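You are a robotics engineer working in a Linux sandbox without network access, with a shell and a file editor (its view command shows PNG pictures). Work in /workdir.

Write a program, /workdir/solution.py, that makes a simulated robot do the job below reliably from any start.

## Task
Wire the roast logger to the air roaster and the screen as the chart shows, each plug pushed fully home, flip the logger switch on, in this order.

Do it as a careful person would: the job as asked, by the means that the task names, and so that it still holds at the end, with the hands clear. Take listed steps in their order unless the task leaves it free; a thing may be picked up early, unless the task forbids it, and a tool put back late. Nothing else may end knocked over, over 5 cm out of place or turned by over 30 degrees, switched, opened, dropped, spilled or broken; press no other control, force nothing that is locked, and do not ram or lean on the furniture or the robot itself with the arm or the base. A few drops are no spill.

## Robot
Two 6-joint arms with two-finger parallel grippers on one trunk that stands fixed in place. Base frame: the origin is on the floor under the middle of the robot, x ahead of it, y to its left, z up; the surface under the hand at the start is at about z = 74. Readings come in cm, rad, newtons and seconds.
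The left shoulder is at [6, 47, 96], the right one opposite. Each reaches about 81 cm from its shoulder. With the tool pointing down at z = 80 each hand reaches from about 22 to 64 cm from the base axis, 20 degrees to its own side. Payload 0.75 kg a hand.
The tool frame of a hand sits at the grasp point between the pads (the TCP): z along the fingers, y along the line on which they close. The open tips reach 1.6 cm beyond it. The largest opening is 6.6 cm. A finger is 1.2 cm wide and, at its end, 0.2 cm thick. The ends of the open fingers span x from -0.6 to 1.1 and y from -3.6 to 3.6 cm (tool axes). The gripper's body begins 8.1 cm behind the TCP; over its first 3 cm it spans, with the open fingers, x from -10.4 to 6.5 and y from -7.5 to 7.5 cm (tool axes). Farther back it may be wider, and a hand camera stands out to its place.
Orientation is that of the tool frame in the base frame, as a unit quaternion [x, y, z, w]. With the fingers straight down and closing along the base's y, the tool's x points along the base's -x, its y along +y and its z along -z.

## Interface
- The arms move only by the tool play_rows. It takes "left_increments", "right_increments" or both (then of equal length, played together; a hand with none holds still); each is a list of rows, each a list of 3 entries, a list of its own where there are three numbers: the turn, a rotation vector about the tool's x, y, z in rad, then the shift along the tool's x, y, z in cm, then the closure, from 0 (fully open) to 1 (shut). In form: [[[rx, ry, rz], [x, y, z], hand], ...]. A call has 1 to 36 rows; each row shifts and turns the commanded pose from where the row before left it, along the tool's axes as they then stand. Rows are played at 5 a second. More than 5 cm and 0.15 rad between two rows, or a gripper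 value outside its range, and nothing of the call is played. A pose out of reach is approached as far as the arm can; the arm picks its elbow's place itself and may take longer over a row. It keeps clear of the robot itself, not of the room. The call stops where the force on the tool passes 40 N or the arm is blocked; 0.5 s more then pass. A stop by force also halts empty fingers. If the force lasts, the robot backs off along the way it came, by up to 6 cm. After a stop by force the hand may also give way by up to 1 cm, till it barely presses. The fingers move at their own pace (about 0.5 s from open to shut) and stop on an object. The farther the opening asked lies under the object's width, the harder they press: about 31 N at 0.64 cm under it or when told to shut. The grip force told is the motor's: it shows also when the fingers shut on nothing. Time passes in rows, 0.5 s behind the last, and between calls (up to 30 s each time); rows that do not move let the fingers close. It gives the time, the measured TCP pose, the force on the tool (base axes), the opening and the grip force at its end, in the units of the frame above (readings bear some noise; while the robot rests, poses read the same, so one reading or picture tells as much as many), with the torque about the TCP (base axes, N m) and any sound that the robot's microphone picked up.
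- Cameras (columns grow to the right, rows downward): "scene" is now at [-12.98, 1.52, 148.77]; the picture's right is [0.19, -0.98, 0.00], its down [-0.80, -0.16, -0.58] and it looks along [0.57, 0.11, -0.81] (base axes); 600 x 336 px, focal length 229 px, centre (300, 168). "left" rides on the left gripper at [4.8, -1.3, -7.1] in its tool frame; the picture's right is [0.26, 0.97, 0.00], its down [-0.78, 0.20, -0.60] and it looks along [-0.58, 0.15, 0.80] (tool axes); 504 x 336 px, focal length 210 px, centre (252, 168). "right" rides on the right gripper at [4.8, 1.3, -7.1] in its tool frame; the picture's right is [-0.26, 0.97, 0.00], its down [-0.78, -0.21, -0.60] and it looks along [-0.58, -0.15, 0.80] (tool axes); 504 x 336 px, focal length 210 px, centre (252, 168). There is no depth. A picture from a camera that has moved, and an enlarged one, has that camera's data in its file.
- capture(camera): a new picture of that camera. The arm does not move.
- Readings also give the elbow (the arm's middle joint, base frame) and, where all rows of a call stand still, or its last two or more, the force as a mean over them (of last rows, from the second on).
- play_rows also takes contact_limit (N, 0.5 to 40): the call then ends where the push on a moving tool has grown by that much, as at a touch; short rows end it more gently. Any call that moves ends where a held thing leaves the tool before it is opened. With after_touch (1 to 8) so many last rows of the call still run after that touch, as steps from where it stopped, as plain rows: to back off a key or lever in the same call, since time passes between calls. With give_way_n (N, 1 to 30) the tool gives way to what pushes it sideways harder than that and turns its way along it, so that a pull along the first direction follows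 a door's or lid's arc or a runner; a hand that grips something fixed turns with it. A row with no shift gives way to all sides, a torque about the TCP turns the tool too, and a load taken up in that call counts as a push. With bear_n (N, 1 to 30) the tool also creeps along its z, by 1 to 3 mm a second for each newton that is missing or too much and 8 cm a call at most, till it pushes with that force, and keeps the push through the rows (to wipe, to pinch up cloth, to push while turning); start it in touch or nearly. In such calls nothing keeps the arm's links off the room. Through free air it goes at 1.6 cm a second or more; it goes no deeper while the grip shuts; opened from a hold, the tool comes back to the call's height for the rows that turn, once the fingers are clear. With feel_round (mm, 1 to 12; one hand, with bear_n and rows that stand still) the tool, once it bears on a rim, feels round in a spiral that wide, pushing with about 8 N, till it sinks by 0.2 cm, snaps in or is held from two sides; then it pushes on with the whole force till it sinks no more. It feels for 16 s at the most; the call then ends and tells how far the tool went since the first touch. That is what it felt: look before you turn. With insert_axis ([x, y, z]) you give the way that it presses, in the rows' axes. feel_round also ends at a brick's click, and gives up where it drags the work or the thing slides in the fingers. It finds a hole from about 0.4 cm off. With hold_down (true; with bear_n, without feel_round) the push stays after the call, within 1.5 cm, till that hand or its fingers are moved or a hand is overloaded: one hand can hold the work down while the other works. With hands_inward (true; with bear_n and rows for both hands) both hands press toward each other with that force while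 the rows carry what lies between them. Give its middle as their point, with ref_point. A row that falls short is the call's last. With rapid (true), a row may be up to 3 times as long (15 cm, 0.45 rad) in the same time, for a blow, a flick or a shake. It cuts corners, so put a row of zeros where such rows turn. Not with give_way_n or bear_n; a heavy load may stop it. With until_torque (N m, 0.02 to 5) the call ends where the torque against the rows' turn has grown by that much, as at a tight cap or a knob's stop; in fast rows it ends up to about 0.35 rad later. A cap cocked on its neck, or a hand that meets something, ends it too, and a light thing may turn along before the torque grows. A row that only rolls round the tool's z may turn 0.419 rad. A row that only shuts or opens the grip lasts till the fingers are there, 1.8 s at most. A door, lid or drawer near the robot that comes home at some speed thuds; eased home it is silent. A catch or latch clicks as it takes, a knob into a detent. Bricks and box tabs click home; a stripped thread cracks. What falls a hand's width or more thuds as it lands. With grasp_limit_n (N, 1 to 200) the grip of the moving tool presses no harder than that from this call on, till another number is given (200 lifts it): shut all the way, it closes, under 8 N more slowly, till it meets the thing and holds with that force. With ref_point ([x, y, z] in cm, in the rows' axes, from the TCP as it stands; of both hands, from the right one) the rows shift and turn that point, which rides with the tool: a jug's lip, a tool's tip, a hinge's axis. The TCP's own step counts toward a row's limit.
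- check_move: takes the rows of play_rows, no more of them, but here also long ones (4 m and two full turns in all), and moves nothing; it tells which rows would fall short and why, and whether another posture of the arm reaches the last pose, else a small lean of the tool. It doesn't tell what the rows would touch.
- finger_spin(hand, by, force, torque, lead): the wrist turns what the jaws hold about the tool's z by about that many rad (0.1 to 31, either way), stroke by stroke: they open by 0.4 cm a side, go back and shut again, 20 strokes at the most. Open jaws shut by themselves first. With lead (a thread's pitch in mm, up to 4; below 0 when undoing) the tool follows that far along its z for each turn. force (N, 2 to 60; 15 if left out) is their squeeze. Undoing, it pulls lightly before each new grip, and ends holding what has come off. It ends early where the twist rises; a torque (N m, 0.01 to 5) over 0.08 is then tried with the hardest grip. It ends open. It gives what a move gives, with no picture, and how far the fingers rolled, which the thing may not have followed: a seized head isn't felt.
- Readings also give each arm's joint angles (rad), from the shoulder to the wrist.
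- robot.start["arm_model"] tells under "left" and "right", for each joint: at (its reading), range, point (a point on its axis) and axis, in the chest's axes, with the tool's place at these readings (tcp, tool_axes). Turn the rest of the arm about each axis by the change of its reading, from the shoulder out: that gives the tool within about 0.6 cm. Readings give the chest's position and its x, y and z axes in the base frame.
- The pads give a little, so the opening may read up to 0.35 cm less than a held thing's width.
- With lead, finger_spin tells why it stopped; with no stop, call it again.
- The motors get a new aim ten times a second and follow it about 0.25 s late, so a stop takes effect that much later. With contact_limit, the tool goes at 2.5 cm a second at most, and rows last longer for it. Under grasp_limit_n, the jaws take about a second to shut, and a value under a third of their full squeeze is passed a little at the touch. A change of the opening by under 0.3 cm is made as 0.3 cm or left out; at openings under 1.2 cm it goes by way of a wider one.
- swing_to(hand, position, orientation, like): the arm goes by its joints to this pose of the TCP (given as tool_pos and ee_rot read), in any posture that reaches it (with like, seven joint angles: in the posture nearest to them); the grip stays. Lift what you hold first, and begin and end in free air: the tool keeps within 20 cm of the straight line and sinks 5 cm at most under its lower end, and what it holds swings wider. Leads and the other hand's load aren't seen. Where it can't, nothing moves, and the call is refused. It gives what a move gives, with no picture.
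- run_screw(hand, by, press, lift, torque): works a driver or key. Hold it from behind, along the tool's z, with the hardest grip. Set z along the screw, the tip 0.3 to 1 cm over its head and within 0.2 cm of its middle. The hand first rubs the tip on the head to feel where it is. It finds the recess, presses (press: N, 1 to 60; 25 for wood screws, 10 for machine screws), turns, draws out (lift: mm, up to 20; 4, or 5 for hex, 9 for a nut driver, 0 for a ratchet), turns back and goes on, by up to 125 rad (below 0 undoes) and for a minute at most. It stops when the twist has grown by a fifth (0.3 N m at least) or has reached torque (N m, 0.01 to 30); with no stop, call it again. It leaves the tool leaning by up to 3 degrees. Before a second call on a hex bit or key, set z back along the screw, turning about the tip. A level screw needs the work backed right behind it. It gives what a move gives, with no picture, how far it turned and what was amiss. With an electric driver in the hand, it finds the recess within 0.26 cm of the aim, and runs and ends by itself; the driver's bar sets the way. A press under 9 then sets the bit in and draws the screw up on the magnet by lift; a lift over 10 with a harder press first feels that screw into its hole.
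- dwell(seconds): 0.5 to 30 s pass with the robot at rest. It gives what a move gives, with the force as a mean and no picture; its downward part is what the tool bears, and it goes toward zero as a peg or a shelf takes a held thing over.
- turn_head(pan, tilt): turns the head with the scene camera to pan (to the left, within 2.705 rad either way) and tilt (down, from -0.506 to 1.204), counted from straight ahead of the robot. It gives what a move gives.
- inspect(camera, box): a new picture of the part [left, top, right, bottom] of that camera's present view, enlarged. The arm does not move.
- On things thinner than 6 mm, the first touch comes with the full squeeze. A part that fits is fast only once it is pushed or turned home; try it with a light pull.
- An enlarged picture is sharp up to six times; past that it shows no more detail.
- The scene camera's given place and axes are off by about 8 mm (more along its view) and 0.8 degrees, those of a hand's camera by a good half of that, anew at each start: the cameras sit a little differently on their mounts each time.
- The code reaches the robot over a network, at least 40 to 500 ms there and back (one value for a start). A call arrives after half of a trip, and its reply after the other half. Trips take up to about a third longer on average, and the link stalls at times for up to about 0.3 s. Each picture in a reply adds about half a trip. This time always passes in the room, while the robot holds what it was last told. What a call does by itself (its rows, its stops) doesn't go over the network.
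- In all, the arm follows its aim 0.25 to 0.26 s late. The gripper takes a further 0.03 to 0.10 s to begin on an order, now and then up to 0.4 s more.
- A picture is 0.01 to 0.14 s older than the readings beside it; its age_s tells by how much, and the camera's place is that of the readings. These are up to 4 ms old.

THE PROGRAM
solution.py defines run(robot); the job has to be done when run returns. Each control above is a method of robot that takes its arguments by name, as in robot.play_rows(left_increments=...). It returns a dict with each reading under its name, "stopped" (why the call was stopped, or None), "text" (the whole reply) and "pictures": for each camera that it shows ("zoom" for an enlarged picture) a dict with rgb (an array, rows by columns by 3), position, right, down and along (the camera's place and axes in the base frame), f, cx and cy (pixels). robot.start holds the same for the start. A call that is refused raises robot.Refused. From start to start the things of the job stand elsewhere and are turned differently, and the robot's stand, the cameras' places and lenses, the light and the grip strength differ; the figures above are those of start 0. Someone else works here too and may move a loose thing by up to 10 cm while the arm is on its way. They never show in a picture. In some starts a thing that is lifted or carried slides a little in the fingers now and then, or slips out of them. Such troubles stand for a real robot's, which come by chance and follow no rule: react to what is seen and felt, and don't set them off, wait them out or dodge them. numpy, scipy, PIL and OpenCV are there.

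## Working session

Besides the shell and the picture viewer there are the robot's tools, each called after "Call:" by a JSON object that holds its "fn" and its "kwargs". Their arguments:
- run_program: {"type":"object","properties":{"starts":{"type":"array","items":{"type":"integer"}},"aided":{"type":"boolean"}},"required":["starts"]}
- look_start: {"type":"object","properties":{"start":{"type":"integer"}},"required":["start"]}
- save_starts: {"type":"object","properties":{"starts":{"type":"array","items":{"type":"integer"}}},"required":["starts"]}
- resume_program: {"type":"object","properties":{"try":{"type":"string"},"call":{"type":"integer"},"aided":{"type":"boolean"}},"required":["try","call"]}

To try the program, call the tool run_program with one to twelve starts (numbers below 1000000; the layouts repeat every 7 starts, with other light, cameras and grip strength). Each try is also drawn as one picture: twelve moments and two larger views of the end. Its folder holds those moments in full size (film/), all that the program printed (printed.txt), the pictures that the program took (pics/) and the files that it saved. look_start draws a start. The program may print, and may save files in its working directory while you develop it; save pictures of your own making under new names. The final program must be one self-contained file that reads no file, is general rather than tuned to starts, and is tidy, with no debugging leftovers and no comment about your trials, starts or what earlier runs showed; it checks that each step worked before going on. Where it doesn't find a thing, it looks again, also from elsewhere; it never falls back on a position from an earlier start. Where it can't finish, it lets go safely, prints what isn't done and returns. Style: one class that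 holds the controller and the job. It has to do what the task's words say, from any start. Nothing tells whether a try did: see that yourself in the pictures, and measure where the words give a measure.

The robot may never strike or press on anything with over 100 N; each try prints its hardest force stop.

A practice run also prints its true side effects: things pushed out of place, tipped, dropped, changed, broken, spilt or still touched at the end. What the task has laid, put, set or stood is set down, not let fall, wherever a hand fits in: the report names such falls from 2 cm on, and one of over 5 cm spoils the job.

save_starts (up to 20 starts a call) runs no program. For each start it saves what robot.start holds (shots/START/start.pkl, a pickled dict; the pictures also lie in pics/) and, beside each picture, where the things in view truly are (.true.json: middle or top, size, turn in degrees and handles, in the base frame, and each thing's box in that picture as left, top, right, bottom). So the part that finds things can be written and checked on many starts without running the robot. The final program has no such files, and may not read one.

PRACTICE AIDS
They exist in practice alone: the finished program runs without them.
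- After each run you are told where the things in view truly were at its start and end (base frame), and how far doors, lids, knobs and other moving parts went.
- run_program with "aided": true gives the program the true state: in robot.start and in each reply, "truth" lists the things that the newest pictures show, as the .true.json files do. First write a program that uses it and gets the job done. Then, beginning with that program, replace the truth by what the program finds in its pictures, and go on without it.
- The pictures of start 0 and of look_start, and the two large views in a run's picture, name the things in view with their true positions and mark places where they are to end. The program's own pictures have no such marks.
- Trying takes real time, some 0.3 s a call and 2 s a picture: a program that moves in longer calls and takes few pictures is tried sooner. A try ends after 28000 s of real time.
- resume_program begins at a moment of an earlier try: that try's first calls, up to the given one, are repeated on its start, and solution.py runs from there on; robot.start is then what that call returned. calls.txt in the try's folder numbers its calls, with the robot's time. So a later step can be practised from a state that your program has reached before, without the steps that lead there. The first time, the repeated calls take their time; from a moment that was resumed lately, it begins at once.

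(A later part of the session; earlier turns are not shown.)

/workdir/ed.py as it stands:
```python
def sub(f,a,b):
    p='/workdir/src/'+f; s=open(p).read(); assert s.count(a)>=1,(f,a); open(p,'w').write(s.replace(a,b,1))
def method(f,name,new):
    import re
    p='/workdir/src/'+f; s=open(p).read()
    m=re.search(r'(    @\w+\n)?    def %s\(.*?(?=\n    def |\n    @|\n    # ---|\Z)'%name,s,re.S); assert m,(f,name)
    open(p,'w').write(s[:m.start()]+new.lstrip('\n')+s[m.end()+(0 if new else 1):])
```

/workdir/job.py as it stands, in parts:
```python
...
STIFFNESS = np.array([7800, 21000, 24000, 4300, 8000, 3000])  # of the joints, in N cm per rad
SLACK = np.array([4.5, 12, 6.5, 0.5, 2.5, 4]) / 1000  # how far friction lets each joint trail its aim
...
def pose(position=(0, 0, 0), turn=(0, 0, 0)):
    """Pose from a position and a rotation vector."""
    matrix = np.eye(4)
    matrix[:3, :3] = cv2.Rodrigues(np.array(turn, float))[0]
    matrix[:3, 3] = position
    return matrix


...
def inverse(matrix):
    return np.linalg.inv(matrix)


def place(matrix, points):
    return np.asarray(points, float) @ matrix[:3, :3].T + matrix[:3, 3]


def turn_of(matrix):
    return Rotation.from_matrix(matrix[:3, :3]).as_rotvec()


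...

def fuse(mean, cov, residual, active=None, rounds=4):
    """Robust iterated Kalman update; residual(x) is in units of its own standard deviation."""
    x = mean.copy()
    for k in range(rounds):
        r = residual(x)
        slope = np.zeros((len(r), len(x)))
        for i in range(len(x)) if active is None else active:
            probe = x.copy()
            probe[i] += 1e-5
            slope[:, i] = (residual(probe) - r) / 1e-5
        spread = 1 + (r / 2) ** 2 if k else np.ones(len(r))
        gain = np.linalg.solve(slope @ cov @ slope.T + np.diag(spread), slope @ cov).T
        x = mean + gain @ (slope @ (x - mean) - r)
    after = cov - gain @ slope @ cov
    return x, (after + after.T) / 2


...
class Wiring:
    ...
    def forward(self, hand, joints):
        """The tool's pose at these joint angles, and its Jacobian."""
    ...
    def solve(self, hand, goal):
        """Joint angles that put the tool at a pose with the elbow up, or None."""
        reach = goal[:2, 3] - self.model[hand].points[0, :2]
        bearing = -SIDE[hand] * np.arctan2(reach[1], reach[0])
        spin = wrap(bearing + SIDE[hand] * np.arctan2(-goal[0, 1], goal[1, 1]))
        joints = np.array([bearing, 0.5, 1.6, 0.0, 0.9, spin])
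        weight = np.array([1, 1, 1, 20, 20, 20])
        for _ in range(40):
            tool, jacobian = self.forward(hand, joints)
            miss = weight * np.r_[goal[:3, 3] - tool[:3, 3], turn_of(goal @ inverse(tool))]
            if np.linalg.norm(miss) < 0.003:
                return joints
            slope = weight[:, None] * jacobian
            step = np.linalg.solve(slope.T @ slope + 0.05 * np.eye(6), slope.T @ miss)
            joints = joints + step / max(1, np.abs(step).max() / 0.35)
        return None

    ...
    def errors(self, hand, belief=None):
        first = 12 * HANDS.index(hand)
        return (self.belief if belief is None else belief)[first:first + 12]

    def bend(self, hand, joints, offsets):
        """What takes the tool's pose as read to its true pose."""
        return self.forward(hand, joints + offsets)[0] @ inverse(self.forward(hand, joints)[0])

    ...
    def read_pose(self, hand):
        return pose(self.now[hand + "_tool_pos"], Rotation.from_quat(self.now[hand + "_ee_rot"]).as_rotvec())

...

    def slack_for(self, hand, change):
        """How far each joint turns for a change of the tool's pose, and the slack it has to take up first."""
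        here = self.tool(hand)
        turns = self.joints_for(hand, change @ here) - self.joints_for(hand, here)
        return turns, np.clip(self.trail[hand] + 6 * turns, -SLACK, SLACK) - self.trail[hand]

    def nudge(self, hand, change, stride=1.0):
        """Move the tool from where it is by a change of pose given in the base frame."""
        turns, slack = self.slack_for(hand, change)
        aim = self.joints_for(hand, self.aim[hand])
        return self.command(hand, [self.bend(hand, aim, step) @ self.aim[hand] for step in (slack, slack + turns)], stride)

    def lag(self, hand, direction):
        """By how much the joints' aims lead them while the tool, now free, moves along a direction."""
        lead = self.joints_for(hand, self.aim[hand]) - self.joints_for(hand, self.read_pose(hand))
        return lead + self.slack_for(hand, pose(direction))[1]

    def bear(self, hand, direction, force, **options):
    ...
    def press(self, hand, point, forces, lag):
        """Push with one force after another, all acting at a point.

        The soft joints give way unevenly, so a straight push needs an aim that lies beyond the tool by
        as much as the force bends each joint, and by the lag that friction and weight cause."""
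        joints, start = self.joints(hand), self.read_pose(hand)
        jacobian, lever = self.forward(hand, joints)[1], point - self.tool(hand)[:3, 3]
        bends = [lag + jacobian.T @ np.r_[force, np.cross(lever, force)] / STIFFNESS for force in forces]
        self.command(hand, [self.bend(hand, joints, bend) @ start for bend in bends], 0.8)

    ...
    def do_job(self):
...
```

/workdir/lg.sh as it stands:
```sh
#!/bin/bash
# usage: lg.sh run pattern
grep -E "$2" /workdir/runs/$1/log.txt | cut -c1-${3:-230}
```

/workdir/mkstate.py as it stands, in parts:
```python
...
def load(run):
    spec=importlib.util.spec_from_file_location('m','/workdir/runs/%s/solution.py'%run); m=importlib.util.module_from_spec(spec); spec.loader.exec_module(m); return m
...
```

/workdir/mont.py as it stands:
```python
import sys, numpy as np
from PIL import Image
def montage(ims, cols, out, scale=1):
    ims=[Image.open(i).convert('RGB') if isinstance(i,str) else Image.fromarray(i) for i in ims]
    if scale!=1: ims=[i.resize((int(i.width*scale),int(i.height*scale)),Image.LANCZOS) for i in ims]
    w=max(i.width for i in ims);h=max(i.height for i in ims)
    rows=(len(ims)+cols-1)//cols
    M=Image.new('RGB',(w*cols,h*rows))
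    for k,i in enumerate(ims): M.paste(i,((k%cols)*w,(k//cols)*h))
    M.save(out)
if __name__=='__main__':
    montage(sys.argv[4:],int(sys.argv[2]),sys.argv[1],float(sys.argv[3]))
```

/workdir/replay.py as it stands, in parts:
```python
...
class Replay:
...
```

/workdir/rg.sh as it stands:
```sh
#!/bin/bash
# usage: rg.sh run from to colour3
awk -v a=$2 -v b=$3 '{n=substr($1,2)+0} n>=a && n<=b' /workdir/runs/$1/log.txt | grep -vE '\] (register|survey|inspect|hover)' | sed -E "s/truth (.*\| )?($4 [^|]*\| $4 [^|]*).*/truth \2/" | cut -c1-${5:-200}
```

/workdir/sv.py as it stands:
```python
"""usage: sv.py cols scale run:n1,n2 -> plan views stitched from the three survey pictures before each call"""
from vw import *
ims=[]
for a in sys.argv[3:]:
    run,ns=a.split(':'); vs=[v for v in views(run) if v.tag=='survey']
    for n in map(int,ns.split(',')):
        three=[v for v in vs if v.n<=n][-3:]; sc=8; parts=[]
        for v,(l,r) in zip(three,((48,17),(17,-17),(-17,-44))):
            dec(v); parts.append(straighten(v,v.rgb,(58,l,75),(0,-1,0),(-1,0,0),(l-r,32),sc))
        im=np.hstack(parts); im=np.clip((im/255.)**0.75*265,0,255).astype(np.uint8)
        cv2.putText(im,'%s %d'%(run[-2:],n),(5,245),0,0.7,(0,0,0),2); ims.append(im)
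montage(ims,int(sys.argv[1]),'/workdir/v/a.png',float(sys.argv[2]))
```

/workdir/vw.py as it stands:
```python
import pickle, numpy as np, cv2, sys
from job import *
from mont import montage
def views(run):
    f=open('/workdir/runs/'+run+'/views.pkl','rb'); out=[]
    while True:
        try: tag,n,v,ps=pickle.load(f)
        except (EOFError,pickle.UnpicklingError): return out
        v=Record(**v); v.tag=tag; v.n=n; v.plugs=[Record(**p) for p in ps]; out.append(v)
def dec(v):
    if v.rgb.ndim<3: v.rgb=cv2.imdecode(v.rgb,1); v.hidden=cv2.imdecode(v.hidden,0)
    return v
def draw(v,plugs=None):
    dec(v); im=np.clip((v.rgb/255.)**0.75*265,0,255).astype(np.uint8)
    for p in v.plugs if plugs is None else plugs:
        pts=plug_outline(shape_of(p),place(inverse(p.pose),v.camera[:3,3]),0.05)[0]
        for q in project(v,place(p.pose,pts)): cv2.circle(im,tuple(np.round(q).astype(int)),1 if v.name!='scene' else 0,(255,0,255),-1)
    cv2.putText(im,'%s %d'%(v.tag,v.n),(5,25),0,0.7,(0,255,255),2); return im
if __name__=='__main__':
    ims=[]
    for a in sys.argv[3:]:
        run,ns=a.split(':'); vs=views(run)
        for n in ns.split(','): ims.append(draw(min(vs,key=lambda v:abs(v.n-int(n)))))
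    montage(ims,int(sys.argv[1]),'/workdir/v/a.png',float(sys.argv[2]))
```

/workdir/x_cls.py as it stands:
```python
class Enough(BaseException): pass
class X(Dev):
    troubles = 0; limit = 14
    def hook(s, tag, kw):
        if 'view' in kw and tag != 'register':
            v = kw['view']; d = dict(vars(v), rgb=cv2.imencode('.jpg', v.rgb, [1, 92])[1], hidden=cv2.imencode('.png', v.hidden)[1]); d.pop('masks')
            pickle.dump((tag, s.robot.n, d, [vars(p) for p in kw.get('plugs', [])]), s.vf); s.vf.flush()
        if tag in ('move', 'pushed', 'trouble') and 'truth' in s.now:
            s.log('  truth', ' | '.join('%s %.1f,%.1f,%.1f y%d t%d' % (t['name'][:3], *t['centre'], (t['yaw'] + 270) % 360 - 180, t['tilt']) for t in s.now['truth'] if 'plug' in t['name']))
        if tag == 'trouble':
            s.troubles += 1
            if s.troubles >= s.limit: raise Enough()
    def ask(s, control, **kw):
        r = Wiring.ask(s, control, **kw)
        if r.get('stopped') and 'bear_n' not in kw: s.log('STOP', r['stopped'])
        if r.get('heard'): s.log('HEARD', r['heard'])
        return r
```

```bash
cd /workdir && ./rg.sh 032_start53 204 300 'near|miss|shut|lifted|hold|line|entered|pushed|gap|inspect|trouble|HEARD' 190 | grep -v truth | cut -c1-190 | head -50; echo; ./rg.sh 032_start56 239 345 'shut|lifted|hold|line|entered|pushed|gap|trouble|HEARD' 190 | grep -v truth | cut -c1-160 | head -90
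```

```text
[204 338s] move colour=black p=[ 43.924 -15.374  75.127] yaw=-1.445 to=6.946 hand=right ease=0.098 lean=0.419 roll=0.7
[210 351s] near crossing=None back=3.5 share=1.0 p=[ 44.128 -15.371  74.895] r=[-1.286  0.042  0.815]
[212 355s] miss d=[ 0.076  0.152 -0.829]
[213 356s] shut width=1.44
[214 359s] lifted f=[ 0.4  0.6 -3.7] width=1.29
[215 359s] hold share=0.607 merit=1.286 along=0.024 across=0.229 r=[-0.06   0.034 -0.062] slid=True
[217 364s] hold share=0.966 merit=1.537 along=0.114 across=0.231 r=[-0.108 -0.004 -0.046] slid=True
[217 364s] line tip=[-3.017 -0.308 -0.237] r=[-0.112 -0.002 -0.047]
[219 366s] hold share=0.931 merit=1.498 along=0.104 across=0.021 r=[-0.029  0.038 -0.003] slid=False
[219 366s] line tip=[-1.241  0.206  0.159] r=[ 0.005 -0.004 -0.004]
[221 369s] hold share=0.929 merit=1.526 along=0.11 across=0.02 r=[-0.027  0.036 -0.003] slid=False
[221 369s] line tip=[-0.867  0.292 -0.104] r=[0.    0.007 0.007]
[223 371s] hold share=0.893 merit=1.449 along=0.122 across=0.024 r=[-0.027  0.057 -0.004] slid=False
[223 371s] line tip=[-0.258 -0.258  0.017] r=[-0.    -0.002 -0.003]
[225 373s] hold share=0.867 merit=1.424 along=0.166 across=0.031 r=[-0.028  0.088 -0.003] slid=True
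[225 373s] line tip=[-0.143 -0.066 -0.276] r=[-0.03   0.086 -0.004]
[227 375s] hold share=0.812 merit=1.288 along=0.042 across=0.086 r=[0.018 0.127 0.023] slid=True
[227 375s] line tip=[-0.037 -0.379 -0.448] r=[-0.007  0.148  0.004]
[228 381s] entered p=[-7.994  2.188 -3.558]
[229 388s] pushed force=7 heard= p=[-3.17  -3.613 -1.391] f=[-0.9  7.1  2. ] why=
[230 388s] hold share=0.72 merit=1.157 along=0.123 across=0.048 r=[ 0.019 -0.003 -0.004] slid=False
[230 388s] gap p=[-3.17  -3.613 -1.391] tip=[-1.797 -3.754 -1.626] r=[-0.138  0.176 -0.089] sure=True
[232 391s] hold share=0.72 merit=1.526 along=0.053 across=0.046 r=[ 0.014 -0.063  0.012] slid=False
[232 391s] trouble what=the black plug sits askew in the fingers
[246 411s] move colour=black p=[ 44.27  -14.763  74.611] yaw=-1.364 to=6.946 hand=right ease=0.098 lean=0.419 roll=0.7
[252 426s] near crossing=None back=3.5 share=0.894 p=[ 44.314 -14.919  74.783] r=[-1.465  0.097  0.231]
[254 430s] miss d=[-0.034 -0.123  0.008]
[255 431s] shut width=1.29
[256 433s] lifted f=[ 9.   8.6 -3.7] width=1.29
[257 433s] hold share=0.778 merit=1.309 along=0.003 across=0.207 r=[ 0.039  0.023 -0.033] slid=True
[259 438s] hold share=0.857 merit=1.445 along=0.035 across=0.186 r=[-0.019 -0.004 -0.017] slid=True
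[259 438s] line tip=[-2.902  0.031 -0.268] r=[-0.029  0.028 -0.017]
[261 440s] hold share=0.933 merit=1.533 along=-0.017 across=0.009 r=[-0.007  0.007 -0.003] slid=False
[261 440s] line tip=[-1.774  0.258 -0.127] r=[-0.     0.013  0.001]
[263 443s] hold share=0.815 merit=1.486 along=-0.034 across=0.01 r=[-0.017  0.01  -0.004] slid=False
[263 443s] line tip=[-0.625 -0.226 -0.125] r=[-0.004  0.002  0.001]
[265 444s] hold share=0.885 merit=1.48 along=-0.039 across=0.004 r=[-0.027  0.014 -0.003] slid=False
[265 444s] line tip=[-0.32  -0.019  0.034] r=[-0.001 -0.002 -0.003]
[266 447s] entered p=[-1.246 -0.116 -0.246]
[267 451s] pushed force=7 heard= p=[-0.794 -0.102 -0.196] f=[-9.1 -2.   0.3] why=
[268 451s] hold share=0.893 merit=1.34 along=-0.319 across=0.018 r=[-0.01   0.025 -0.005] slid=False
[268 451s] gap p=[-0.794 -0.102 -0.196] tip=[ 0.606 -0.107 -0.182] r=[-0.011 -0.01  -0.003] sure=True
[269 457s] pushed force=11 heard= p=[-0.548 -0.1   -0.212] f=[-19.6 -11.2   4.9] why=
[270 457s] STOP stopped in row 6 (right hand): the force on the tool passed its limit at 40 N (the readings are from after the stop); the commanded pose is now the measured one
[270 458s] pushed force=16 heard= p=[-0.487 -0.147 -0.231] f=[-2.7 -2.7  4.1] why=): the force on the tool passed its limit 
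[271 458s] STOP stopped in row 15 (right hand): the arm was blocked; the commanded pose is now the measured one
[271 462s] pushed force=20 heard= p=[-0.309 -0.117 -0.118] f=[-2.6 -3.5  1.8] why=d): the arm was blocked; the commanded pos
[272 462s] STOP stopped in row 15 (right hand): the arm was blocked; the commanded pose is now the measured one
[272 466s] pushed force=23 heard= p=[-0.173 -0.161 -0.053] f=[-0.4 -3.1  2.1] why=d): the arm was blocked; the commanded pos
[273 466s] STOP stopped in row 16 (right hand): the arm was blocked (hand on something outside); the commanded pose is now the measured one

[239 486s] move colour=black p=[ 42.55  -11.491  74.692] yaw=-1.238 to=5.593 hand=left ease=0.154 lean=0.659 roll=0.0
[245 501s] near crossing=None back=3.5 share=0.894 p=[ 42.329 -11.341  74.731] r=[-1.241  0.044  0.026]
[247 506s] miss d=[0.032 0.129 0.066]
[248 508s] shut width=1.29
[249 510s] lifted f=[ 5.9 -7.9 -5.2] width=1.29
[250 510s] hold share=0.875 merit=1.589 along=-0.096 across=0.113 r=[0.    0.081 0.016] slid=True
[252 515s] hold share=0.724 merit=1.011 along=-0.117 across=0.097 r=[-0.047 -0.034 -0.006] slid=True
[252 515s] line tip=[-2.965  0.085  0.463] r=[0.001 0.006 0.003]
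[254 519s] hold share=0.719 merit=0.818 along=0.003 across=0.193 r=[-0.066 -0.108 -0.017] slid=True
[254 519s] line tip=[-1.439 -0.084 -0.115] r=[-0.     0.002  0.   ]
[256 522s] hold share=0.733 merit=0.758 along=0.012 across=0.218 r=[-0.05  -0.098 -0.025] slid=True
[256 522s] line tip=[-0.681  0.004 -0.111] r=[0.001 0.001 0.001]
[258 524s] hold share=0.583 merit=0.604 along=-0.12 across=0.168 r=[-0.039 -0.05  -0.028] slid=True
[258 524s] line tip=[-0.455 -0.044  0.024] r=[-0.001  0.    -0.001]
[259 527s] entered p=[-1.782 -0.656 -0.499]
[260 531s] pushed force=7 heard= p=[-1.77  -0.837 -0.576] f=[-14.6   6.7   3. ] why=
[261 531s] hold share=0.56 merit=0.696 along=0.136 across=0.187 r=[ 0.001 -0.089 -0.002] slid=True
[261 531s] gap p=[-1.716 -0.748 -0.526] tip=[-0.316 -0.771 -0.543] r=[-0.001  0.012 -0.017] sure=True
[263 535s] hold share=0.656 merit=1.135 along=0.141 across=0.216 r=[-0.042 -0.112 -0.004] slid=True
[265 538s] hold share=0.677 merit=1.06 along=-0.406 across=0.149 r=[ 0.003 -0.074 -0.023] slid=True
[265 538s] line tip=[-2.964  0.312  0.147] r=[-0.001  0.005  0.005]
[267 542s] hold share=0.7 merit=0.734 along=-0.213 across=0.233 r=[-0.035 -0.086 -0.028] slid=True
[267 542s] line tip=[-1.448 -0.347  0.075] r=[-0.002  0.    -0.005]
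[269 545s] hold share=0.774 merit=0.805 along=-0.201 across=0.212 r=[-0.026 -0.078 -0.029] slid=True
[269 545s] line tip=[-0.725 -0.069 -0.07 ] r=[-0.005 -0.     0.   ]
[271 547s] hold share=0.815 merit=0.852 along=-0.285 across=0.198 r=[-0.013 -0.063 -0.029] slid=True
[271 547s] line tip=[-0.58  -0.121  0.369] r=[-0.006 -0.063 -0.022]
[273 550s] hold share=0.56 merit=0.584 along=-0.254 across=0.179 r=[ 0.094 -0.034 -0.016] slid=True
[273 550s] line tip=[-0.376 -0.136  0.186] r=[-0.001 -0.001 -0.008]
[275 553s] hold share=0.52 merit=0.521 along=0.11 across=0.052 r=[-0.001  0.012 -0.022] slid=False
[275 553s] line tip=[-0.215 -0.096  0.168] r=[-0.001 -0.002 -0.001]
[276 556s] entered p=[-1.502 -0.186  0.078]
[277 560s] pushed force=7 heard= p=[-1.299 -0.174  0.066] f=[-9.3  1.   4.1] why=
[278 560s] hold share=0.64 merit=0.661 along=0.009 across=0.024 r=[ 0.007  0.002 -0.012] slid=False
[278 560s] gap p=[-1.299 -0.174  0.066] tip=[ 0.101 -0.171  0.061] r=[0.005 0.004 0.003] sure=True
[280 564s] hold share=0.7 merit=1.232 along=0.14 across=0.094 r=[-0.015  0.001 -0.03 ] slid=True
[282 567s] hold share=0.889 merit=1.332 along=0.326 across=0.073 r=[-0.049 -0.063  0.019] slid=True
[282 567s] line tip=[-2.751  0.281  0.175] r=[-0.048 -0.056  0.028]
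[284 570s] hold share=0.829 merit=1.124 along=0.206 across=0.069 r=[-0.086 -0.048 -0.019] slid=True
[284 570s] line tip=[-1.201 -0.039  0.226] r=[-0.084 -0.048 -0.027]
[286 573s] hold share=0.806 merit=1.123 along=0.232 across=0.02 r=[-0.026 -0.006 -0.006] slid=False
[286 573s] line tip=[-0.656 -0.005  0.039] r=[-0.002 -0.002  0.005]
[288 576s] hold share=0.667 merit=0.95 along=-0.141 across=0.048 r=[-0.003  0.01  -0.021] slid=False
[288 576s] line tip=[-0.281 -0.067 -0.075] r=[-0.004 -0.003  0.003]
[290 578s] hold share=0.727 merit=0.877 along=-0.143 across=0.03 r=[-0.006  0.023  0.001] slid=False
[290 578s] line tip=[-0.189 -0.215  0.113] r=[-0.003 -0.001 -0.005]
[292 581s] hold share=0.6 merit=0.968 along=0.13 across=0.042 r=[ 0.044  0.001 -0.019] slid=False
[292 581s] line tip=[-0.278  0.245 -0.262] r=[ 0.008  0.004 -0.001]
[293 584s] entered p=[-1.417 -0.231 -0.315]
[294 588s] pushed force=7 heard= p=[-1.424 -0.262 -0.341] f=[-10.4   1.4   2.1] why=
[295 588s] hold share=0.6 merit=0.767 along=0.222 across=0.073 r=[ 0.025 -0.045 -0.029] slid=False
[295 588s] gap p=[-1.424 -0.262 -0.341] tip=[-0.024 -0.263 -0.363] r=[ 0.011  0.015 -0.001] sure=True
[297 592s] hold share=0.618 merit=1.062 along=0.109 across=0.019 r=[0.002 0.    0.007] slid=False
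[297 592s] trouble what=the black plug does not enter its socket
[311 614s] move colour=black p=[ 42.647 -11.232  74.685] yaw=-1.26 to=5.593 hand=left ease=0.156 lean=0.659 roll=0.0
[317 632s] near crossing=None back=3.5 share=1.0 p=[ 42.537 -11.395  74.579] r=[-1.283 -0.001 -0.007]
[319 636s] miss d=[-0.095  0.041 -0.066]
[320 638s] shut width=1.29
[321 641s] lifted f=[ 5.  -6.6 -4.3] width=1.29
[322 641s] hold share=0.618 merit=1.311 along=-0.051 across=0.133 r=[-0.024  0.014  0.032] slid=True
[324 646s] hold share=0.72 merit=1.176 along=0.106 across=0.135 r=[ 0.007 -0.029  0.012] slid=True
[324 646s] line tip=[-3.133  0.156  0.261] r=[-0.007  0.009  0.006]
[326 649s] hold share=0.8 merit=1.103 along=0.013 across=0.13 r=[-0.023 -0.027  0.011] slid=True
[326 649s] line tip=[-1.348  0.079 -0.004] r=[ 0.006  0.003 -0.004]
[328 652s] hold share=0.8 merit=0.918 along=-0.01 across=0.113 r=[-0.008 -0.007  0.018] slid=True
[328 652s] line tip=[-0.757 -0.224 -0.063] r=[ 0.004 -0.001 -0.004]
[330 655s] hold share=0.84 merit=0.922 along=-0.004 across=0.14 r=[ 0.008 -0.075  0.024] slid=True
[330 655s] line tip=[-0.233  0.116  0.172] r=[ 0.005 -0.075  0.024]
[332 658s] hold share=0.8 merit=0.935 along=-0.157 across=0.055 r=[ 0.004  0.09  -0.002] slid=True
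[332 658s] line tip=[-0.289 -0.027 -0.087] r=[ 0.002 -0.004  0.004]
[333 661s] entered p=[-1.133 -0.015  0.03 ]
[334 664s] pushed force=7 heard= p=[-0.856  0.051  0.108] f=[-11.8   5.2  -0.7] why=
[335 664s] hold share=0.6 merit=0.574 along=-0.155 across=0.068 r=[ 0.007  0.073 -0.014] slid=True
[335 664s] gap p=[-0.856  0.051  0.108] tip=[0.544 0.046 0.099] r=[ 0.01   0.006 -0.004] sure=True
[336 670s] pushed force=11 heard= p=[-0.631  0.028  0.086] f=[-17.6   8.7   0.3] why=
[337 677s] pushed force=16 heard= p=[-0.548 -0.024  0.061] f=[-18.4  -1.1   2.5] why=
[338 677s] STOP stopped in row 13 (left hand): the arm was blocked; the commanded pose is now the measured one
[338 680s] pushed force=20 heard= p=[-0.554  0.103  0.109] f=[-6.2  9.2 -1. ] why=): the arm was blocked; the commanded pose
[339 680s] STOP stopped in row 20 (left hand): the arm was blocked; the commanded pose is now the measured one
[339 685s] pushed force=23 heard= p=[-0.455  0.118  0.071] f=[-8.  10.7 -0.5] why=): the arm was blocked; the commanded pose
[340 685s] STOP stopped in row 14 (left hand): the arm was blocked; the commanded pose is now the measured one
[340 688s] pushed force=26 heard= p=[-0.434  0.11   0.067] f=[-7.8  8.4 -0.8] why=): the arm was blocked; the commanded pose
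[341 694s] pushed force=16 heard= p=[-0.333 -0.043  0.01 ] f=[-17.4  -1.4   1.5] why=
[342 698s] pushed force=0 heard= p=[-0.34   0.055  0.032] f=[-7.6  5.1  4.8] why=
[343 698s] hold share=0.8 merit=0.769 along=0.071 across=0.039 r=[ 0.001  0.024 -0.017] slid=False
[343 698s] gap p=[-0.34   0.055  0.032] tip=[1.059 0.006 0.048] r=[ 0.056 -0.012 -0.035] sure=True
```

```bash
cd /workdir && python3 vw.py 4 0.75 032_start56:250,252,254,256,258,261,271,275 032_start53:223,225,227,230 && for a in "55 252 262" "60 208 236"; do set -- $a; ./rg.sh 032_start$1 $2 $3 'near|miss|shut' 150 | grep -v truth; done
```

```text
[252 496s] move colour=black p=[42.577 -5.394 74.816] yaw=-0.961 to=6.408 hand=left ease=0.224 lean=0.419 roll=0.0
[258 511s] near crossing=None back=3.5 share=0.922 p=[42.471 -5.538 74.823] r=[-0.966 -0.001  0.002]
[260 515s] miss d=[-0.964  0.018 -0.811]
[261 517s] shut width=0.0
[261 517s] trouble what=the fingers did not close on the black plug alone
[208 362s] move colour=black p=[ 43.743 -15.38   74.602] yaw=-1.369 to=6.914 hand=right ease=0.096 lean=0.419 roll=0.7
[214 375s] near crossing=None back=3.5 share=0.88 p=[ 43.669 -15.395  74.751] r=[-1.294 -0.019  0.928]
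[216 380s] miss d=[ 0.069 -0.11  -0.052]
[217 381s] shut width=1.83
[217 381s] trouble what=the fingers did not close on the black plug alone
[226 390s] move colour=black p=[ 43.146 -15.379  74.575] yaw=-1.558 to=6.914 hand=right ease=0.096 lean=0.419 roll=0.7
[232 406s] near crossing=None back=3.5 share=0.959 p=[ 43.205 -15.183  74.841] r=[-1.441  0.053  0.689]
[234 410s] miss d=[-0.008 -0.05  -0.187]
[235 412s] shut width=1.76
[235 412s] trouble what=the fingers did not close on the black plug alone
```

View /workdir/v/a.png

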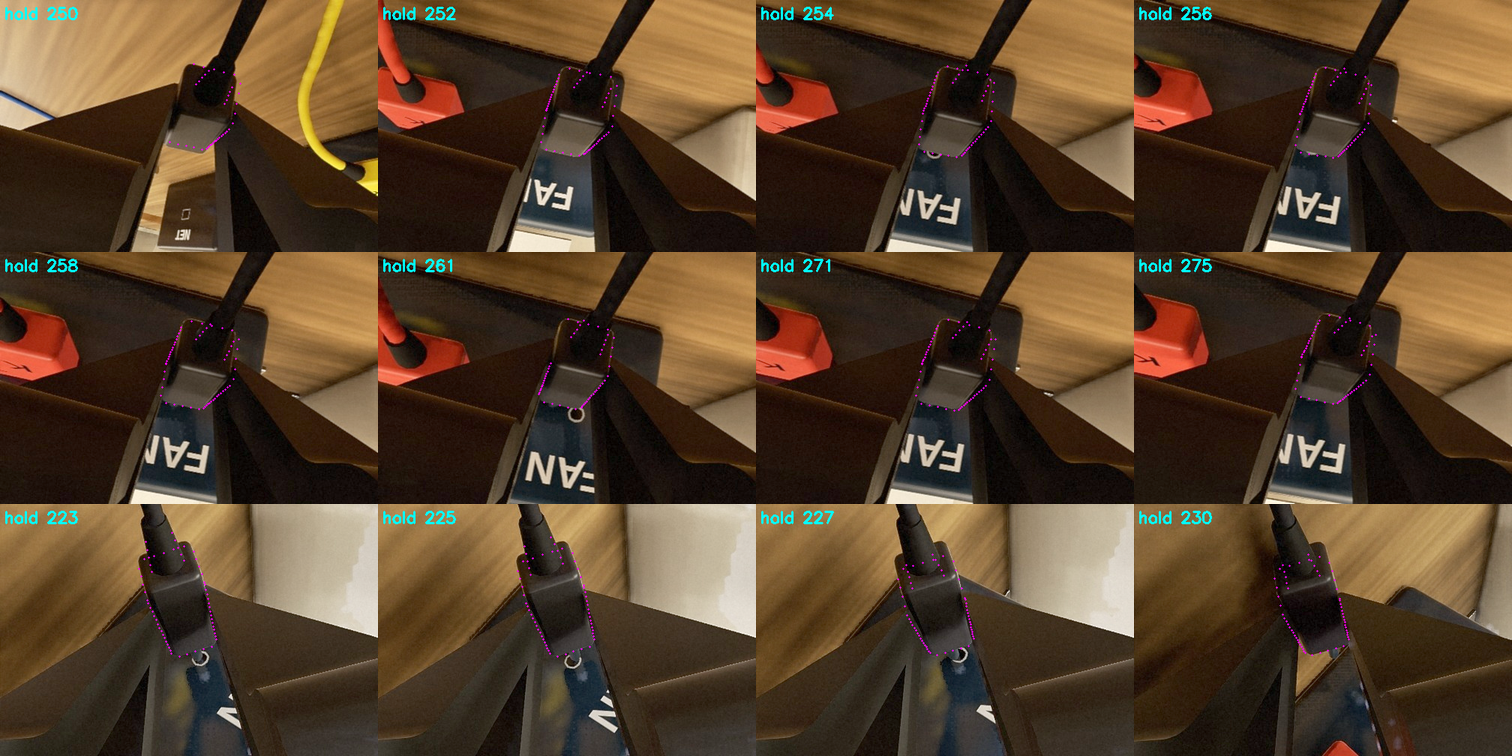

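```bash
cd /workdir && python3 sv.py 2 1.0 032_start56:52 032_start57:52 032_start51:52 032_start52:52 032_start53:53 032_start54:52 032_start55:51; for s in 57; do ./lg.sh 032_start$s 'move|pass|trouble' 120 | cut -c1-120; done
```

```text
[56 74s] move colour=green p=[47.275 28.455 74.467] yaw=-0.065 to=33.633 hand=left ease=0.228 lean=0.289 roll=0.0
[91 150s] move colour=yellow p=[45.229 -1.514 74.504] yaw=-0.104 to=-8.87 hand=right ease=0.207 lean=0.419 roll=0.0
[128 231s] move colour=green p=[46.391 18.386 74.776] yaw=-0.06 to=-3.87 hand=left ease=-1.0 lean=0.419 roll=0.0
[129 231s] pass hand=left pinch=False span=2.5 spot=[41.049  0.    74.474] yaw=0.35 lean=0.419
[148 276s] move colour=green p=[42.726  2.353 74.426] yaw=-0.637 to=-3.87 hand=left ease=-1.0 lean=0.419 roll=0.0
[149 276s] pass hand=left pinch=False span=2.5 spot=[41.049 -3.    74.474] yaw=0.0 lean=0.419
[168 318s] move colour=green p=[41.507 -3.592 74.424] yaw=-0.629 to=-3.87 hand=right ease=0.144 lean=0.419 roll=0.0
[200 390s] move colour=red p=[46.252 23.382 74.401] yaw=0.062 to=23.633 hand=left ease=0.241 lean=0.419 roll=0.0
[232 456s] move colour=yellow p=[46.457  8.461 74.449] yaw=-0.099 to=28.633 hand=left ease=0.283 lean=0.419 roll=0.0
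[264 523s] move colour=red p=[46.671 13.397 74.382] yaw=0.069 to=1.13 hand=left ease=0.146 lean=0.659 roll=0.0
[300 600s] move colour=black p=[46.07  -7.85  74.553] yaw=0.057 to=18.634 hand=left ease=-0.106 lean=0.549 roll=-0.4
[301 600s] pass hand=right pinch=False span=1.4 spot=[37.049  0.    74.524] yaw=0.0 lean=0.419
[320 640s] move colour=black p=[37.494  0.552 74.52 ] yaw=0.565 to=18.634 hand=left ease=0.144 lean=0.419 roll=0.0
[355 716s] move colour=black p=[ 41.26  -11.277  74.531] yaw=-1.101 to=6.13 hand=left ease=0.152 lean=0.549 roll=0.0
[392 798s] move colour=blue p=[40.45  -3.566 74.636] yaw=0.192 to=-13.87 hand=right ease=0.413 lean=0.419 roll=0.0
[430 886s] move colour=blue p=[ 37.685 -23.617  74.448] yaw=-0.527 to=-30.91 hand=right ease=0.223 lean=0.419 roll=0.0
```

View /workdir/v/a.png

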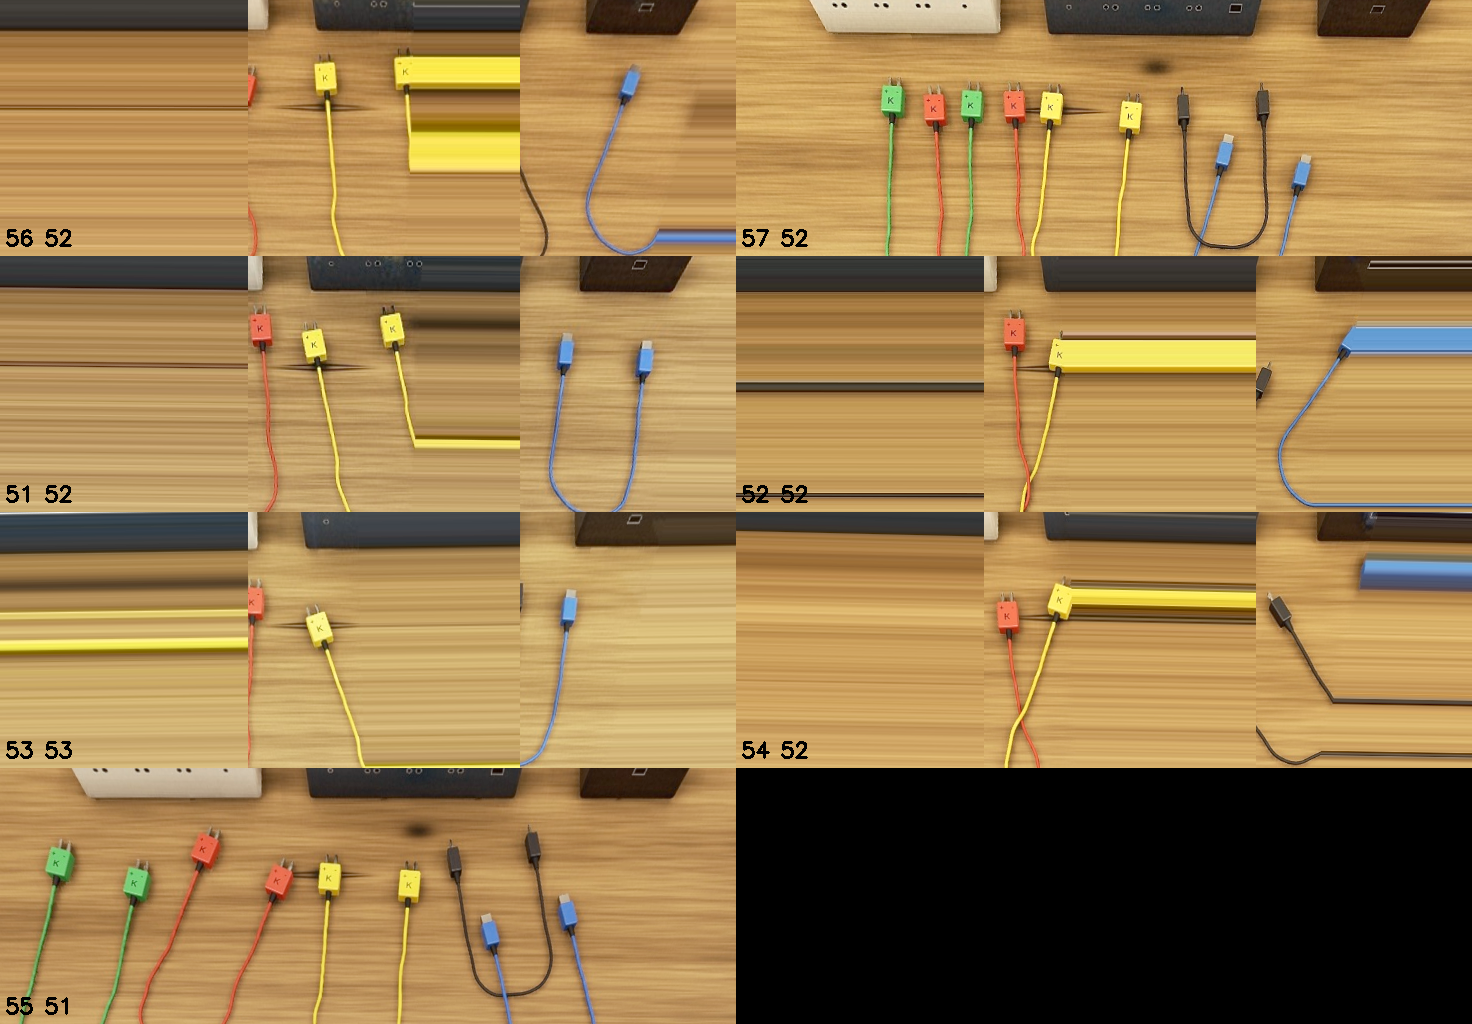

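```bash
cd /workdir && cat > /tmp/e.py <<'E'
import pickle, numpy as np
np.set_printoptions(precision=3,suppress=True,linewidth=200)
f=open('runs/032_start53/rec.pkl','rb'); pickle.load(f); n=0
while n<277:
    name,kw,r=pickle.load(f); n+=1
    if n in (222,224,226,228,229,231,266,267,269,274,275,276,277) and name=='play_rows':
        rows=kw['right_increments']
        print(n,len(rows),np.sum([x[0] for x in rows],0),np.sum([x[1] for x in rows],0),'->',np.array(r['right_tool_pos']),np.array(r['right_joint angles']),str(r['stopped'])[:60])
        if n==228: print(r['text'][:400])
E
python3 /tmp/e.py; python3 - <<'E'
import pickle
s=pickle.load(open('/workdir/shots/0/start.pkl','rb')); print(s['arm_model']['right']['range'])
E
```

```text
222 6 [ 0.004 -0.012  0.006] [-0.581 -0.299  0.107] -> [50.6   4.79 79.49] [ 0.819  0.953  0.     1.213  1.14   0.159 -0.096] None
224 6 [-0.004  0.013 -0.007] [0.588 0.507 0.103] -> [50.6   4.97 79.57] [ 0.82   0.956  0.     1.206  1.086  0.161 -0.044] None
226 8 [-0.016 -0.118 -0.001] [-0.705  0.354 -0.708] -> [50.63  4.9  79.33] [ 0.841  0.955  0.     1.241  1.559  0.07  -0.497] None
228 27 [-0.101  0.233  0.001] [7.769 1.174 1.302] -> [44.6   8.5  78.67] [ 0.883  0.963  0.     1.265  1.71   0.278 -0.63 ] None
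time_s: 381.3
left_tool_pos: [27.88, 43.37, 103.62]
left_ee_rot: [-0.015, 0.999, -0.033, 0.014]
left_force: [0.5, -0.4, 0.2]
left_mean force: [0.65, -0.66, -0.15]
left_torque: [0.02, -0.02, 0.05]
left_width: 2.28
left_gripper_force: 0.1
left_joint angles: [0.108, -0.476, 0.0, 2.11, 0.061, 1.475, 0.133]
left_elbow: [-2.4, 47.91, 125.42]
right_tool_pos: [44.6, 8.5, 78.67]
right_ee_rot: [0.027, 0.883
229 28 [ 0.334 -0.231  0.06 ] [-7.737 -7.62  -0.829] -> [49.08  3.02 76.41] [ 0.869  0.955  0.     1.251 -0.18   0.166  1.26 ] None
231 12 [-0.034  0.031 -0.034] [ 8.643  3.744 -6.876] -> [40.62  2.73 78.82] [ 1.002  0.759  0.     1.55  -0.909  0.148  2.079] None
266 7 [ 0.004 -0.004 -0.001] [-0.884 -0.112  0.526] -> [51.6   5.34 78.68] [0.853 1.009 0.    1.079 0.019 0.222 1.016] None
267 18 [ 0.013 -0.039  0.019] [-2.703 -1.13  -0.136] -> [52.05  5.32 78.71] [ 0.85   1.018  0.     1.065 -0.012  0.218  1.047] None
269 25 [-0.    -0.033  0.015] [-2.174 -0.623  0.108] -> [52.3   5.33 78.69] [ 0.85   1.025  0.     1.052 -0.063  0.222  1.098] None
274 31 [-0.001 -0.076  0.059] [-6.485 -2.462 -0.118] -> [52.87  5.05 78.83] [ 0.852  1.016  0.     1.138 -1.037  0.056  2.11 ] None
275 14 [-0.046  0.106 -0.054] [ 7.644  2.532 -0.027] -> [52.87  4.96 78.88] [ 0.85   1.012  0.     1.147 -1.239  0.045  2.309] None
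277 3 [0 0 0] [0 0 0] -> [52.82  5.29 79.2 ] [ 0.855  1.012  0.     1.138 -1.241  0.058  2.292] None
[[-3.05433, 3.05433], [-1.81514, 1.22173], [0.0, 0.0], [0.03491, 3.10669], [-3.05433, 3.05433], [-1.8326, 2.19911], [-3.05433, 3.05433]]
```

```bash
cd /workdir && cat replay.py | head -40; cat > /tmp/e.py <<'E'
import pickle, numpy as np
np.set_printoptions(precision=3,suppress=True,linewidth=200)
f=open('runs/032_start56/rec.pkl','rb'); pickle.load(f); n=0
while n<295:
    name,kw,r=pickle.load(f); n+=1
    if n in (255,257,259,260,272,274,276,289,291,293) and name=='play_rows':
        rows=kw['left_increments']
        print(n,len(rows),np.sum([x[0] for x in rows],0),np.sum([x[1] for x in rows],0),'->',np.array(r['left_tool_pos']),np.array(r['left_joint angles']),np.array(r['left_force']))
E
python3 /tmp/e.py
```

```text
import pickle, cv2, numpy as np, sys
sys.path.insert(0,'/workdir')
np.set_printoptions(precision=3,suppress=True,linewidth=220)
class Done(BaseException): pass
def calls(d):
    f=open(d+'/rec.pkl','rb'); start=pickle.load(f); out=[]
    while True:
        try: out.append(pickle.load(f))
        except (EOFError,pickle.UnpicklingError): return start,out
def decode(r):
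    r=dict(r)
    if r.get('pictures'): r['pictures']={k:dict(p,rgb=cv2.imdecode(p['rgb'],1)) for k,p in r['pictures'].items()}
    return r
class Replay:
    class Refused(Exception): pass
    def __init__(s,d,stop=None): s.start,s.c=calls(d); s.n=0; s.i=0; s.stop=stop
    def __getattr__(s,name):
        def call(**kw):
            if s.i>=len(s.c) or s.n==s.stop or s.c[s.i][0]!=name: raise Done((s.i,name,s.c[s.i][0] if s.i<len(s.c) else None))
            r=s.c[s.i][2]; s.i+=1
            if isinstance(r,str): raise s.Refused(r)
            s.n+=1; return decode(r)
        return call
255 6 [-0.001 -0.001  0.   ] [-0.56   0.115  0.46 ] -> [51.12  7.12 79.32] [ 0.922  0.867  0.     1.33  -1.059  0.745  1.623] [-5.5  8.7  3.3]
257 5 [ 0.001 -0.    -0.   ] [-0.295  0.018  0.165] -> [51.34  7.1  79.43] [ 0.918  0.869  0.     1.323 -1.054  0.744  1.613] [-6.8  8.1  3.8]
259 7 [-0.003  0.002  0.   ] [-0.675  0.091  0.78 ] -> [51.43  6.53 78.93] [ 0.92   0.892  0.     1.288 -1.026  0.745  1.578] [-14.5  11.2   4.3]
260 16 [-0.013 -0.003 -0.01 ] [-0.581  0.867  0.498] -> [51.45  6.37 78.85] [ 0.92   0.894  0.     1.286 -1.03   0.737  1.578] [-14.6   6.7   3. ]
272 5 [-0.018  0.071 -0.009] [-0.013  0.082  0.391] -> [51.58  7.09 79.35] [ 0.904  0.887  0.     1.253 -0.911  0.787  1.475] [-7.9  8.9  2.4]
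274 5 [-0.006  0.002 -0.005] [-0.035  0.097  0.287] -> [51.73  7.1  79.34] [ 0.904  0.892  0.     1.239 -0.904  0.796  1.468] [-8.4  8.8  6.1]
276 7 [-0.002  0.003 -0.   ] [-0.462  0.076  0.672] -> [51.85  7.02 79.27] [ 0.902  0.901  0.     1.222 -0.887  0.806  1.452] [-19.7  16.5  11. ]
289 6 [ 0.006 -0.003 -0.001] [-0.535  0.092 -0.52 ] -> [51.18  6.79 79.46] [ 0.911  0.963  0.     1.044 -0.71   1.007  1.189] [ 2.2 -4.4 -1.8]
291 6 [-0.015  0.012 -0.   ] [0.672 0.352 0.592] -> [51.08  7.23 79.08] [ 0.908  0.963  0.     1.058 -0.716  1.009  1.194] [-1.9  0.4 -0.3]
293 7 [ 0.01  -0.005 -0.003] [-1.009 -0.381  0.302] -> [51.35  6.74 79.18] [ 0.908  0.983  0.     1.011 -0.689  1.03   1.162] [-12.2  11.    2.2]
```

```bash
cd /workdir && cp job.py job_old.py && cat > /tmp/e.py <<'E'
from ed import *
sub('a_head.py','''def fuse(mean''','''def turns_toward(tool, jacobian, goal):
    """The turns of the joints that take the tool to a goal near it, damped where the wrist is straight."""
    weight = np.array([1, 1, 1, 20, 20, 20])
    miss = weight * np.r_[goal[:3, 3] - tool[:3, 3], turn_of(goal @ inverse(tool))]
    slope = weight[:, None] * jacobian
    return np.linalg.solve(slope.T @ slope + 0.05 * np.eye(6), slope.T @ miss), np.linalg.norm(miss)


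def fuse(mean''')
sub('b_arm.py','''        weight = np.array([1, 1, 1, 20, 20, 20])
        for _ in range(40):
            tool, jacobian = self.forward(hand, joints)
            miss = weight * np.r_[goal[:3, 3] - tool[:3, 3], turn_of(goal @ inverse(tool))]
            if np.linalg.norm(miss) < 0.003:
                return joints
            slope = weight[:, None] * jacobian
            step = np.linalg.solve(slope.T @ slope + 0.05 * np.eye(6), slope.T @ miss)
''','''        for _ in range(40):
            step, miss = turns_toward(*self.forward(hand, joints), goal)
            if miss < 0.003:
                return joints
''')
method('b_arm.py','slack_for','''    def take_up_slack(self, hand, change):
        """How far each joint turns for a small change of the tool's pose, and the aim at which it begins to."""
        joints = self.joints(hand)
        tool, jacobian = self.forward(hand, joints + self.errors(hand)[:6])
        turns = turns_toward(tool, jacobian, change @ tool)[0]
        slack = np.clip(self.trail[hand] + 6 * turns, -SLACK, SLACK) - self.trail[hand]
        return turns, self.bend(hand, joints, slack) @ self.aim[hand]
''')
method('b_arm.py','nudge','''    def nudge(self, hand, change, stride=1.0):
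        """Move the tool from where it is by a change of pose given in the base frame."""
        turns, taut = self.take_up_slack(hand, change)
        before, after = (self.bend(hand, self.joints(hand) + step, self.errors(hand)[:6])
                         for step in (0, np.clip(turns, -0.3, 0.3)))
        here = self.read_pose(hand)
        there = inverse(after) @ change @ before @ here
        there[:3, 3] += taut[:3, 3] - here[:3, 3]
        there[:3, :3] = taut[:3, :3] @ here[:3, :3].T @ there[:3, :3]
        return self.command(hand, [taut, there], stride)
''')
method('b_arm.py','lag','''    def lag(self, hand, direction):
        """The change of pose by which the aim leads the tool while that, now free, moves along a direction."""
        return self.take_up_slack(hand, pose(direction))[1] @ inverse(self.read_pose(hand))
''')
sub('b_arm.py','''        bends = [lag + jacobian.T @ np.r_[force, np.cross(lever, force)] / STIFFNESS for force in forces]
        self.command(hand, [self.bend(hand, joints, bend) @ start for bend in bends], 0.8)''','''        bends = [jacobian.T @ np.r_[force, np.cross(lever, force)] / STIFFNESS for force in forces]
        self.command(hand, [self.bend(hand, joints, bend) @ lag @ start for bend in bends], 0.8)''')
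E
python3 /tmp/e.py && ./build.sh x_cls.py x_job.py && cat > t44.py <<'E'
import sys, numpy as np, job, job_old
from replay import *
np.set_printoptions(precision=3,suppress=True,linewidth=200)
class Stop(Exception): pass
class Probe(job.Wiring):
    def command(s,hand,aims,stride=1): s.got=aims; return True
class W(job_old.Wiring):
    d={'nudge':[],'press':[]}; cur=None
    def twin(s):
        p=Probe.__new__(Probe); vars(p).update(vars(s)); return p
    def nudge(s,hand,change,stride=1.0):
        p=s.twin(); p.nudge(hand,change,stride); s.cur='nudge',p.got,np.linalg.norm(job.place(change,s.tool(hand)[:3,3])-s.tool(hand)[:3,3])
        return super().nudge(hand,change,stride)
    def lag(s,hand,direction):
        s.newlag=s.twin().lag(hand,direction); return super().lag(hand,direction)
    def press(s,hand,point,forces,lag):
        p=s.twin(); p.press(hand,point,forces,s.newlag); s.cur='press',p.got,forces[0][0]
        return super().press(hand,point,forces,lag)
    def command(s,hand,aims,stride=3.5):
        if s.cur:
            k,got,size=s.cur; s.cur=None; e=job.inverse(got[-1])@aims[-1]
            s.d[k].append((np.linalg.norm(e[:3,3]),np.linalg.norm(job.turn_of(e)),size,s.joints(hand)[4],s.robot.n))
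        return super().command(hand,aims,stride)
w=W(Replay('runs/'+sys.argv[1]))
try: w.do_job()
except Done as e: print('done',e)
for k,v in w.d.items():
    v=np.array(v); print(k,len(v),np.percentile(v[:,0],[50,90,99]),np.percentile(v[:,1],[50,90,99])); print(v[np.argsort(-v[:,0])[:6]])
E
(time python3 t44.py 032_start53) 2>&1 | tail -22
```

```text
    self.next_step(due)
    ~~~~~~~~~~~~~~^^^^^
  File "/workdir/job_old.py", line 1826, in next_step
    self.let_go_safely()
    ~~~~~~~~~~~~~~~~~~^^
  File "/workdir/job_old.py", line 1803, in let_go_safely
    self.let_go(hand)
    ~~~~~~~~~~~^^^^^^
  File "/workdir/job_old.py", line 1445, in let_go
    self.set_opening(hand, min(FULL_OPENING, self.now[hand + "_width"] + 1.0))
    ~~~~~~~~~~~~~~~~^^^^^^^^^^^^^^^^^^^^^^^^^^^^^^^^^^^^^^^^^^^^^^^^^^^^^^^^^^
  File "/workdir/job_old.py", line 652, in set_opening
    self.command(hand, [])
    ~~~~~~~~~~~~^^^^^^^^^^
  File "/workdir/t44.py", line 21, in command
    k,got,size=s.cur; s.cur=None; e=job.inverse(got[-1])@aims[-1]
                                                         ~~~~^^^^
IndexError: list index out of range

real	0m36.617s
user	0m35.488s
sys	0m0.487s
```

```bash
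cd /workdir && sed -i 's/        if s.cur:/        if s.cur and not aims: s.cur=None\n        if s.cur:/' t44.py && (python3 t44.py 032_start53 > /tmp/a.txt 2>&1 & python3 t44.py 032_start54 > /tmp/b.txt 2>&1; wait; tail -n 16 /tmp/a.txt /tmp/b.txt)
```

```text
==> /tmp/a.txt <==
the right hand cannot reach [51.8  5.6 78.5]
All leads are in and the logger is on.
nudge 122 [0.017 0.077 0.594] [0.    0.003 0.03 ]
[[  7.652   0.387   0.531   0.07  227.   ]
 [  0.671   0.034   0.187   0.161 225.   ]
 [  0.303   0.015   1.64    0.201 217.   ]
 [  0.219   0.005   1.22    0.909  93.   ]
 [  0.203   0.01    1.485   0.211 259.   ]
 [  0.199   0.01    0.923   0.19  265.   ]]
press 67 [0.044 0.099 3.539] [0.001 0.004 0.177]
[[  7.142   0.36    7.      0.278 228.   ]
 [  1.683   0.083   0.      0.056 274.   ]
 [  1.285   0.063  16.      0.086 273.   ]
 [  0.927   0.045  25.999   0.133 272.   ]
 [  0.529   0.025  23.      0.182 271.   ]
 [  0.104   0.006   7.      0.222 266.   ]]

==> /tmp/b.txt <==
All leads are in and the logger is on.
nudge 104 [0.011 0.039 0.212] [0.    0.001 0.005]
[[  0.667   0.011   1.415   1.129 452.   ]
 [  0.217   0.005   1.278   0.848 352.   ]
 [  0.067   0.003   4.314   0.452 280.   ]
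 [  0.061   0.002   4.678   0.99  348.   ]
 [  0.061   0.001   4.469   1.452 299.   ]
 [  0.051   0.001   4.558   0.716  89.   ]]
press 61 [0.026 0.054 0.065] [0.001 0.001 0.002]
[[  0.067   0.002  26.      0.414 372.   ]
 [  0.063   0.002  16.      0.405 373.   ]
 [  0.061   0.001  23.      0.552  78.   ]
 [  0.06    0.002  23.      0.421 371.   ]
 [  0.055   0.001  20.      0.559  77.   ]
 [  0.055   0.002   0.      0.403 374.   ]]
```

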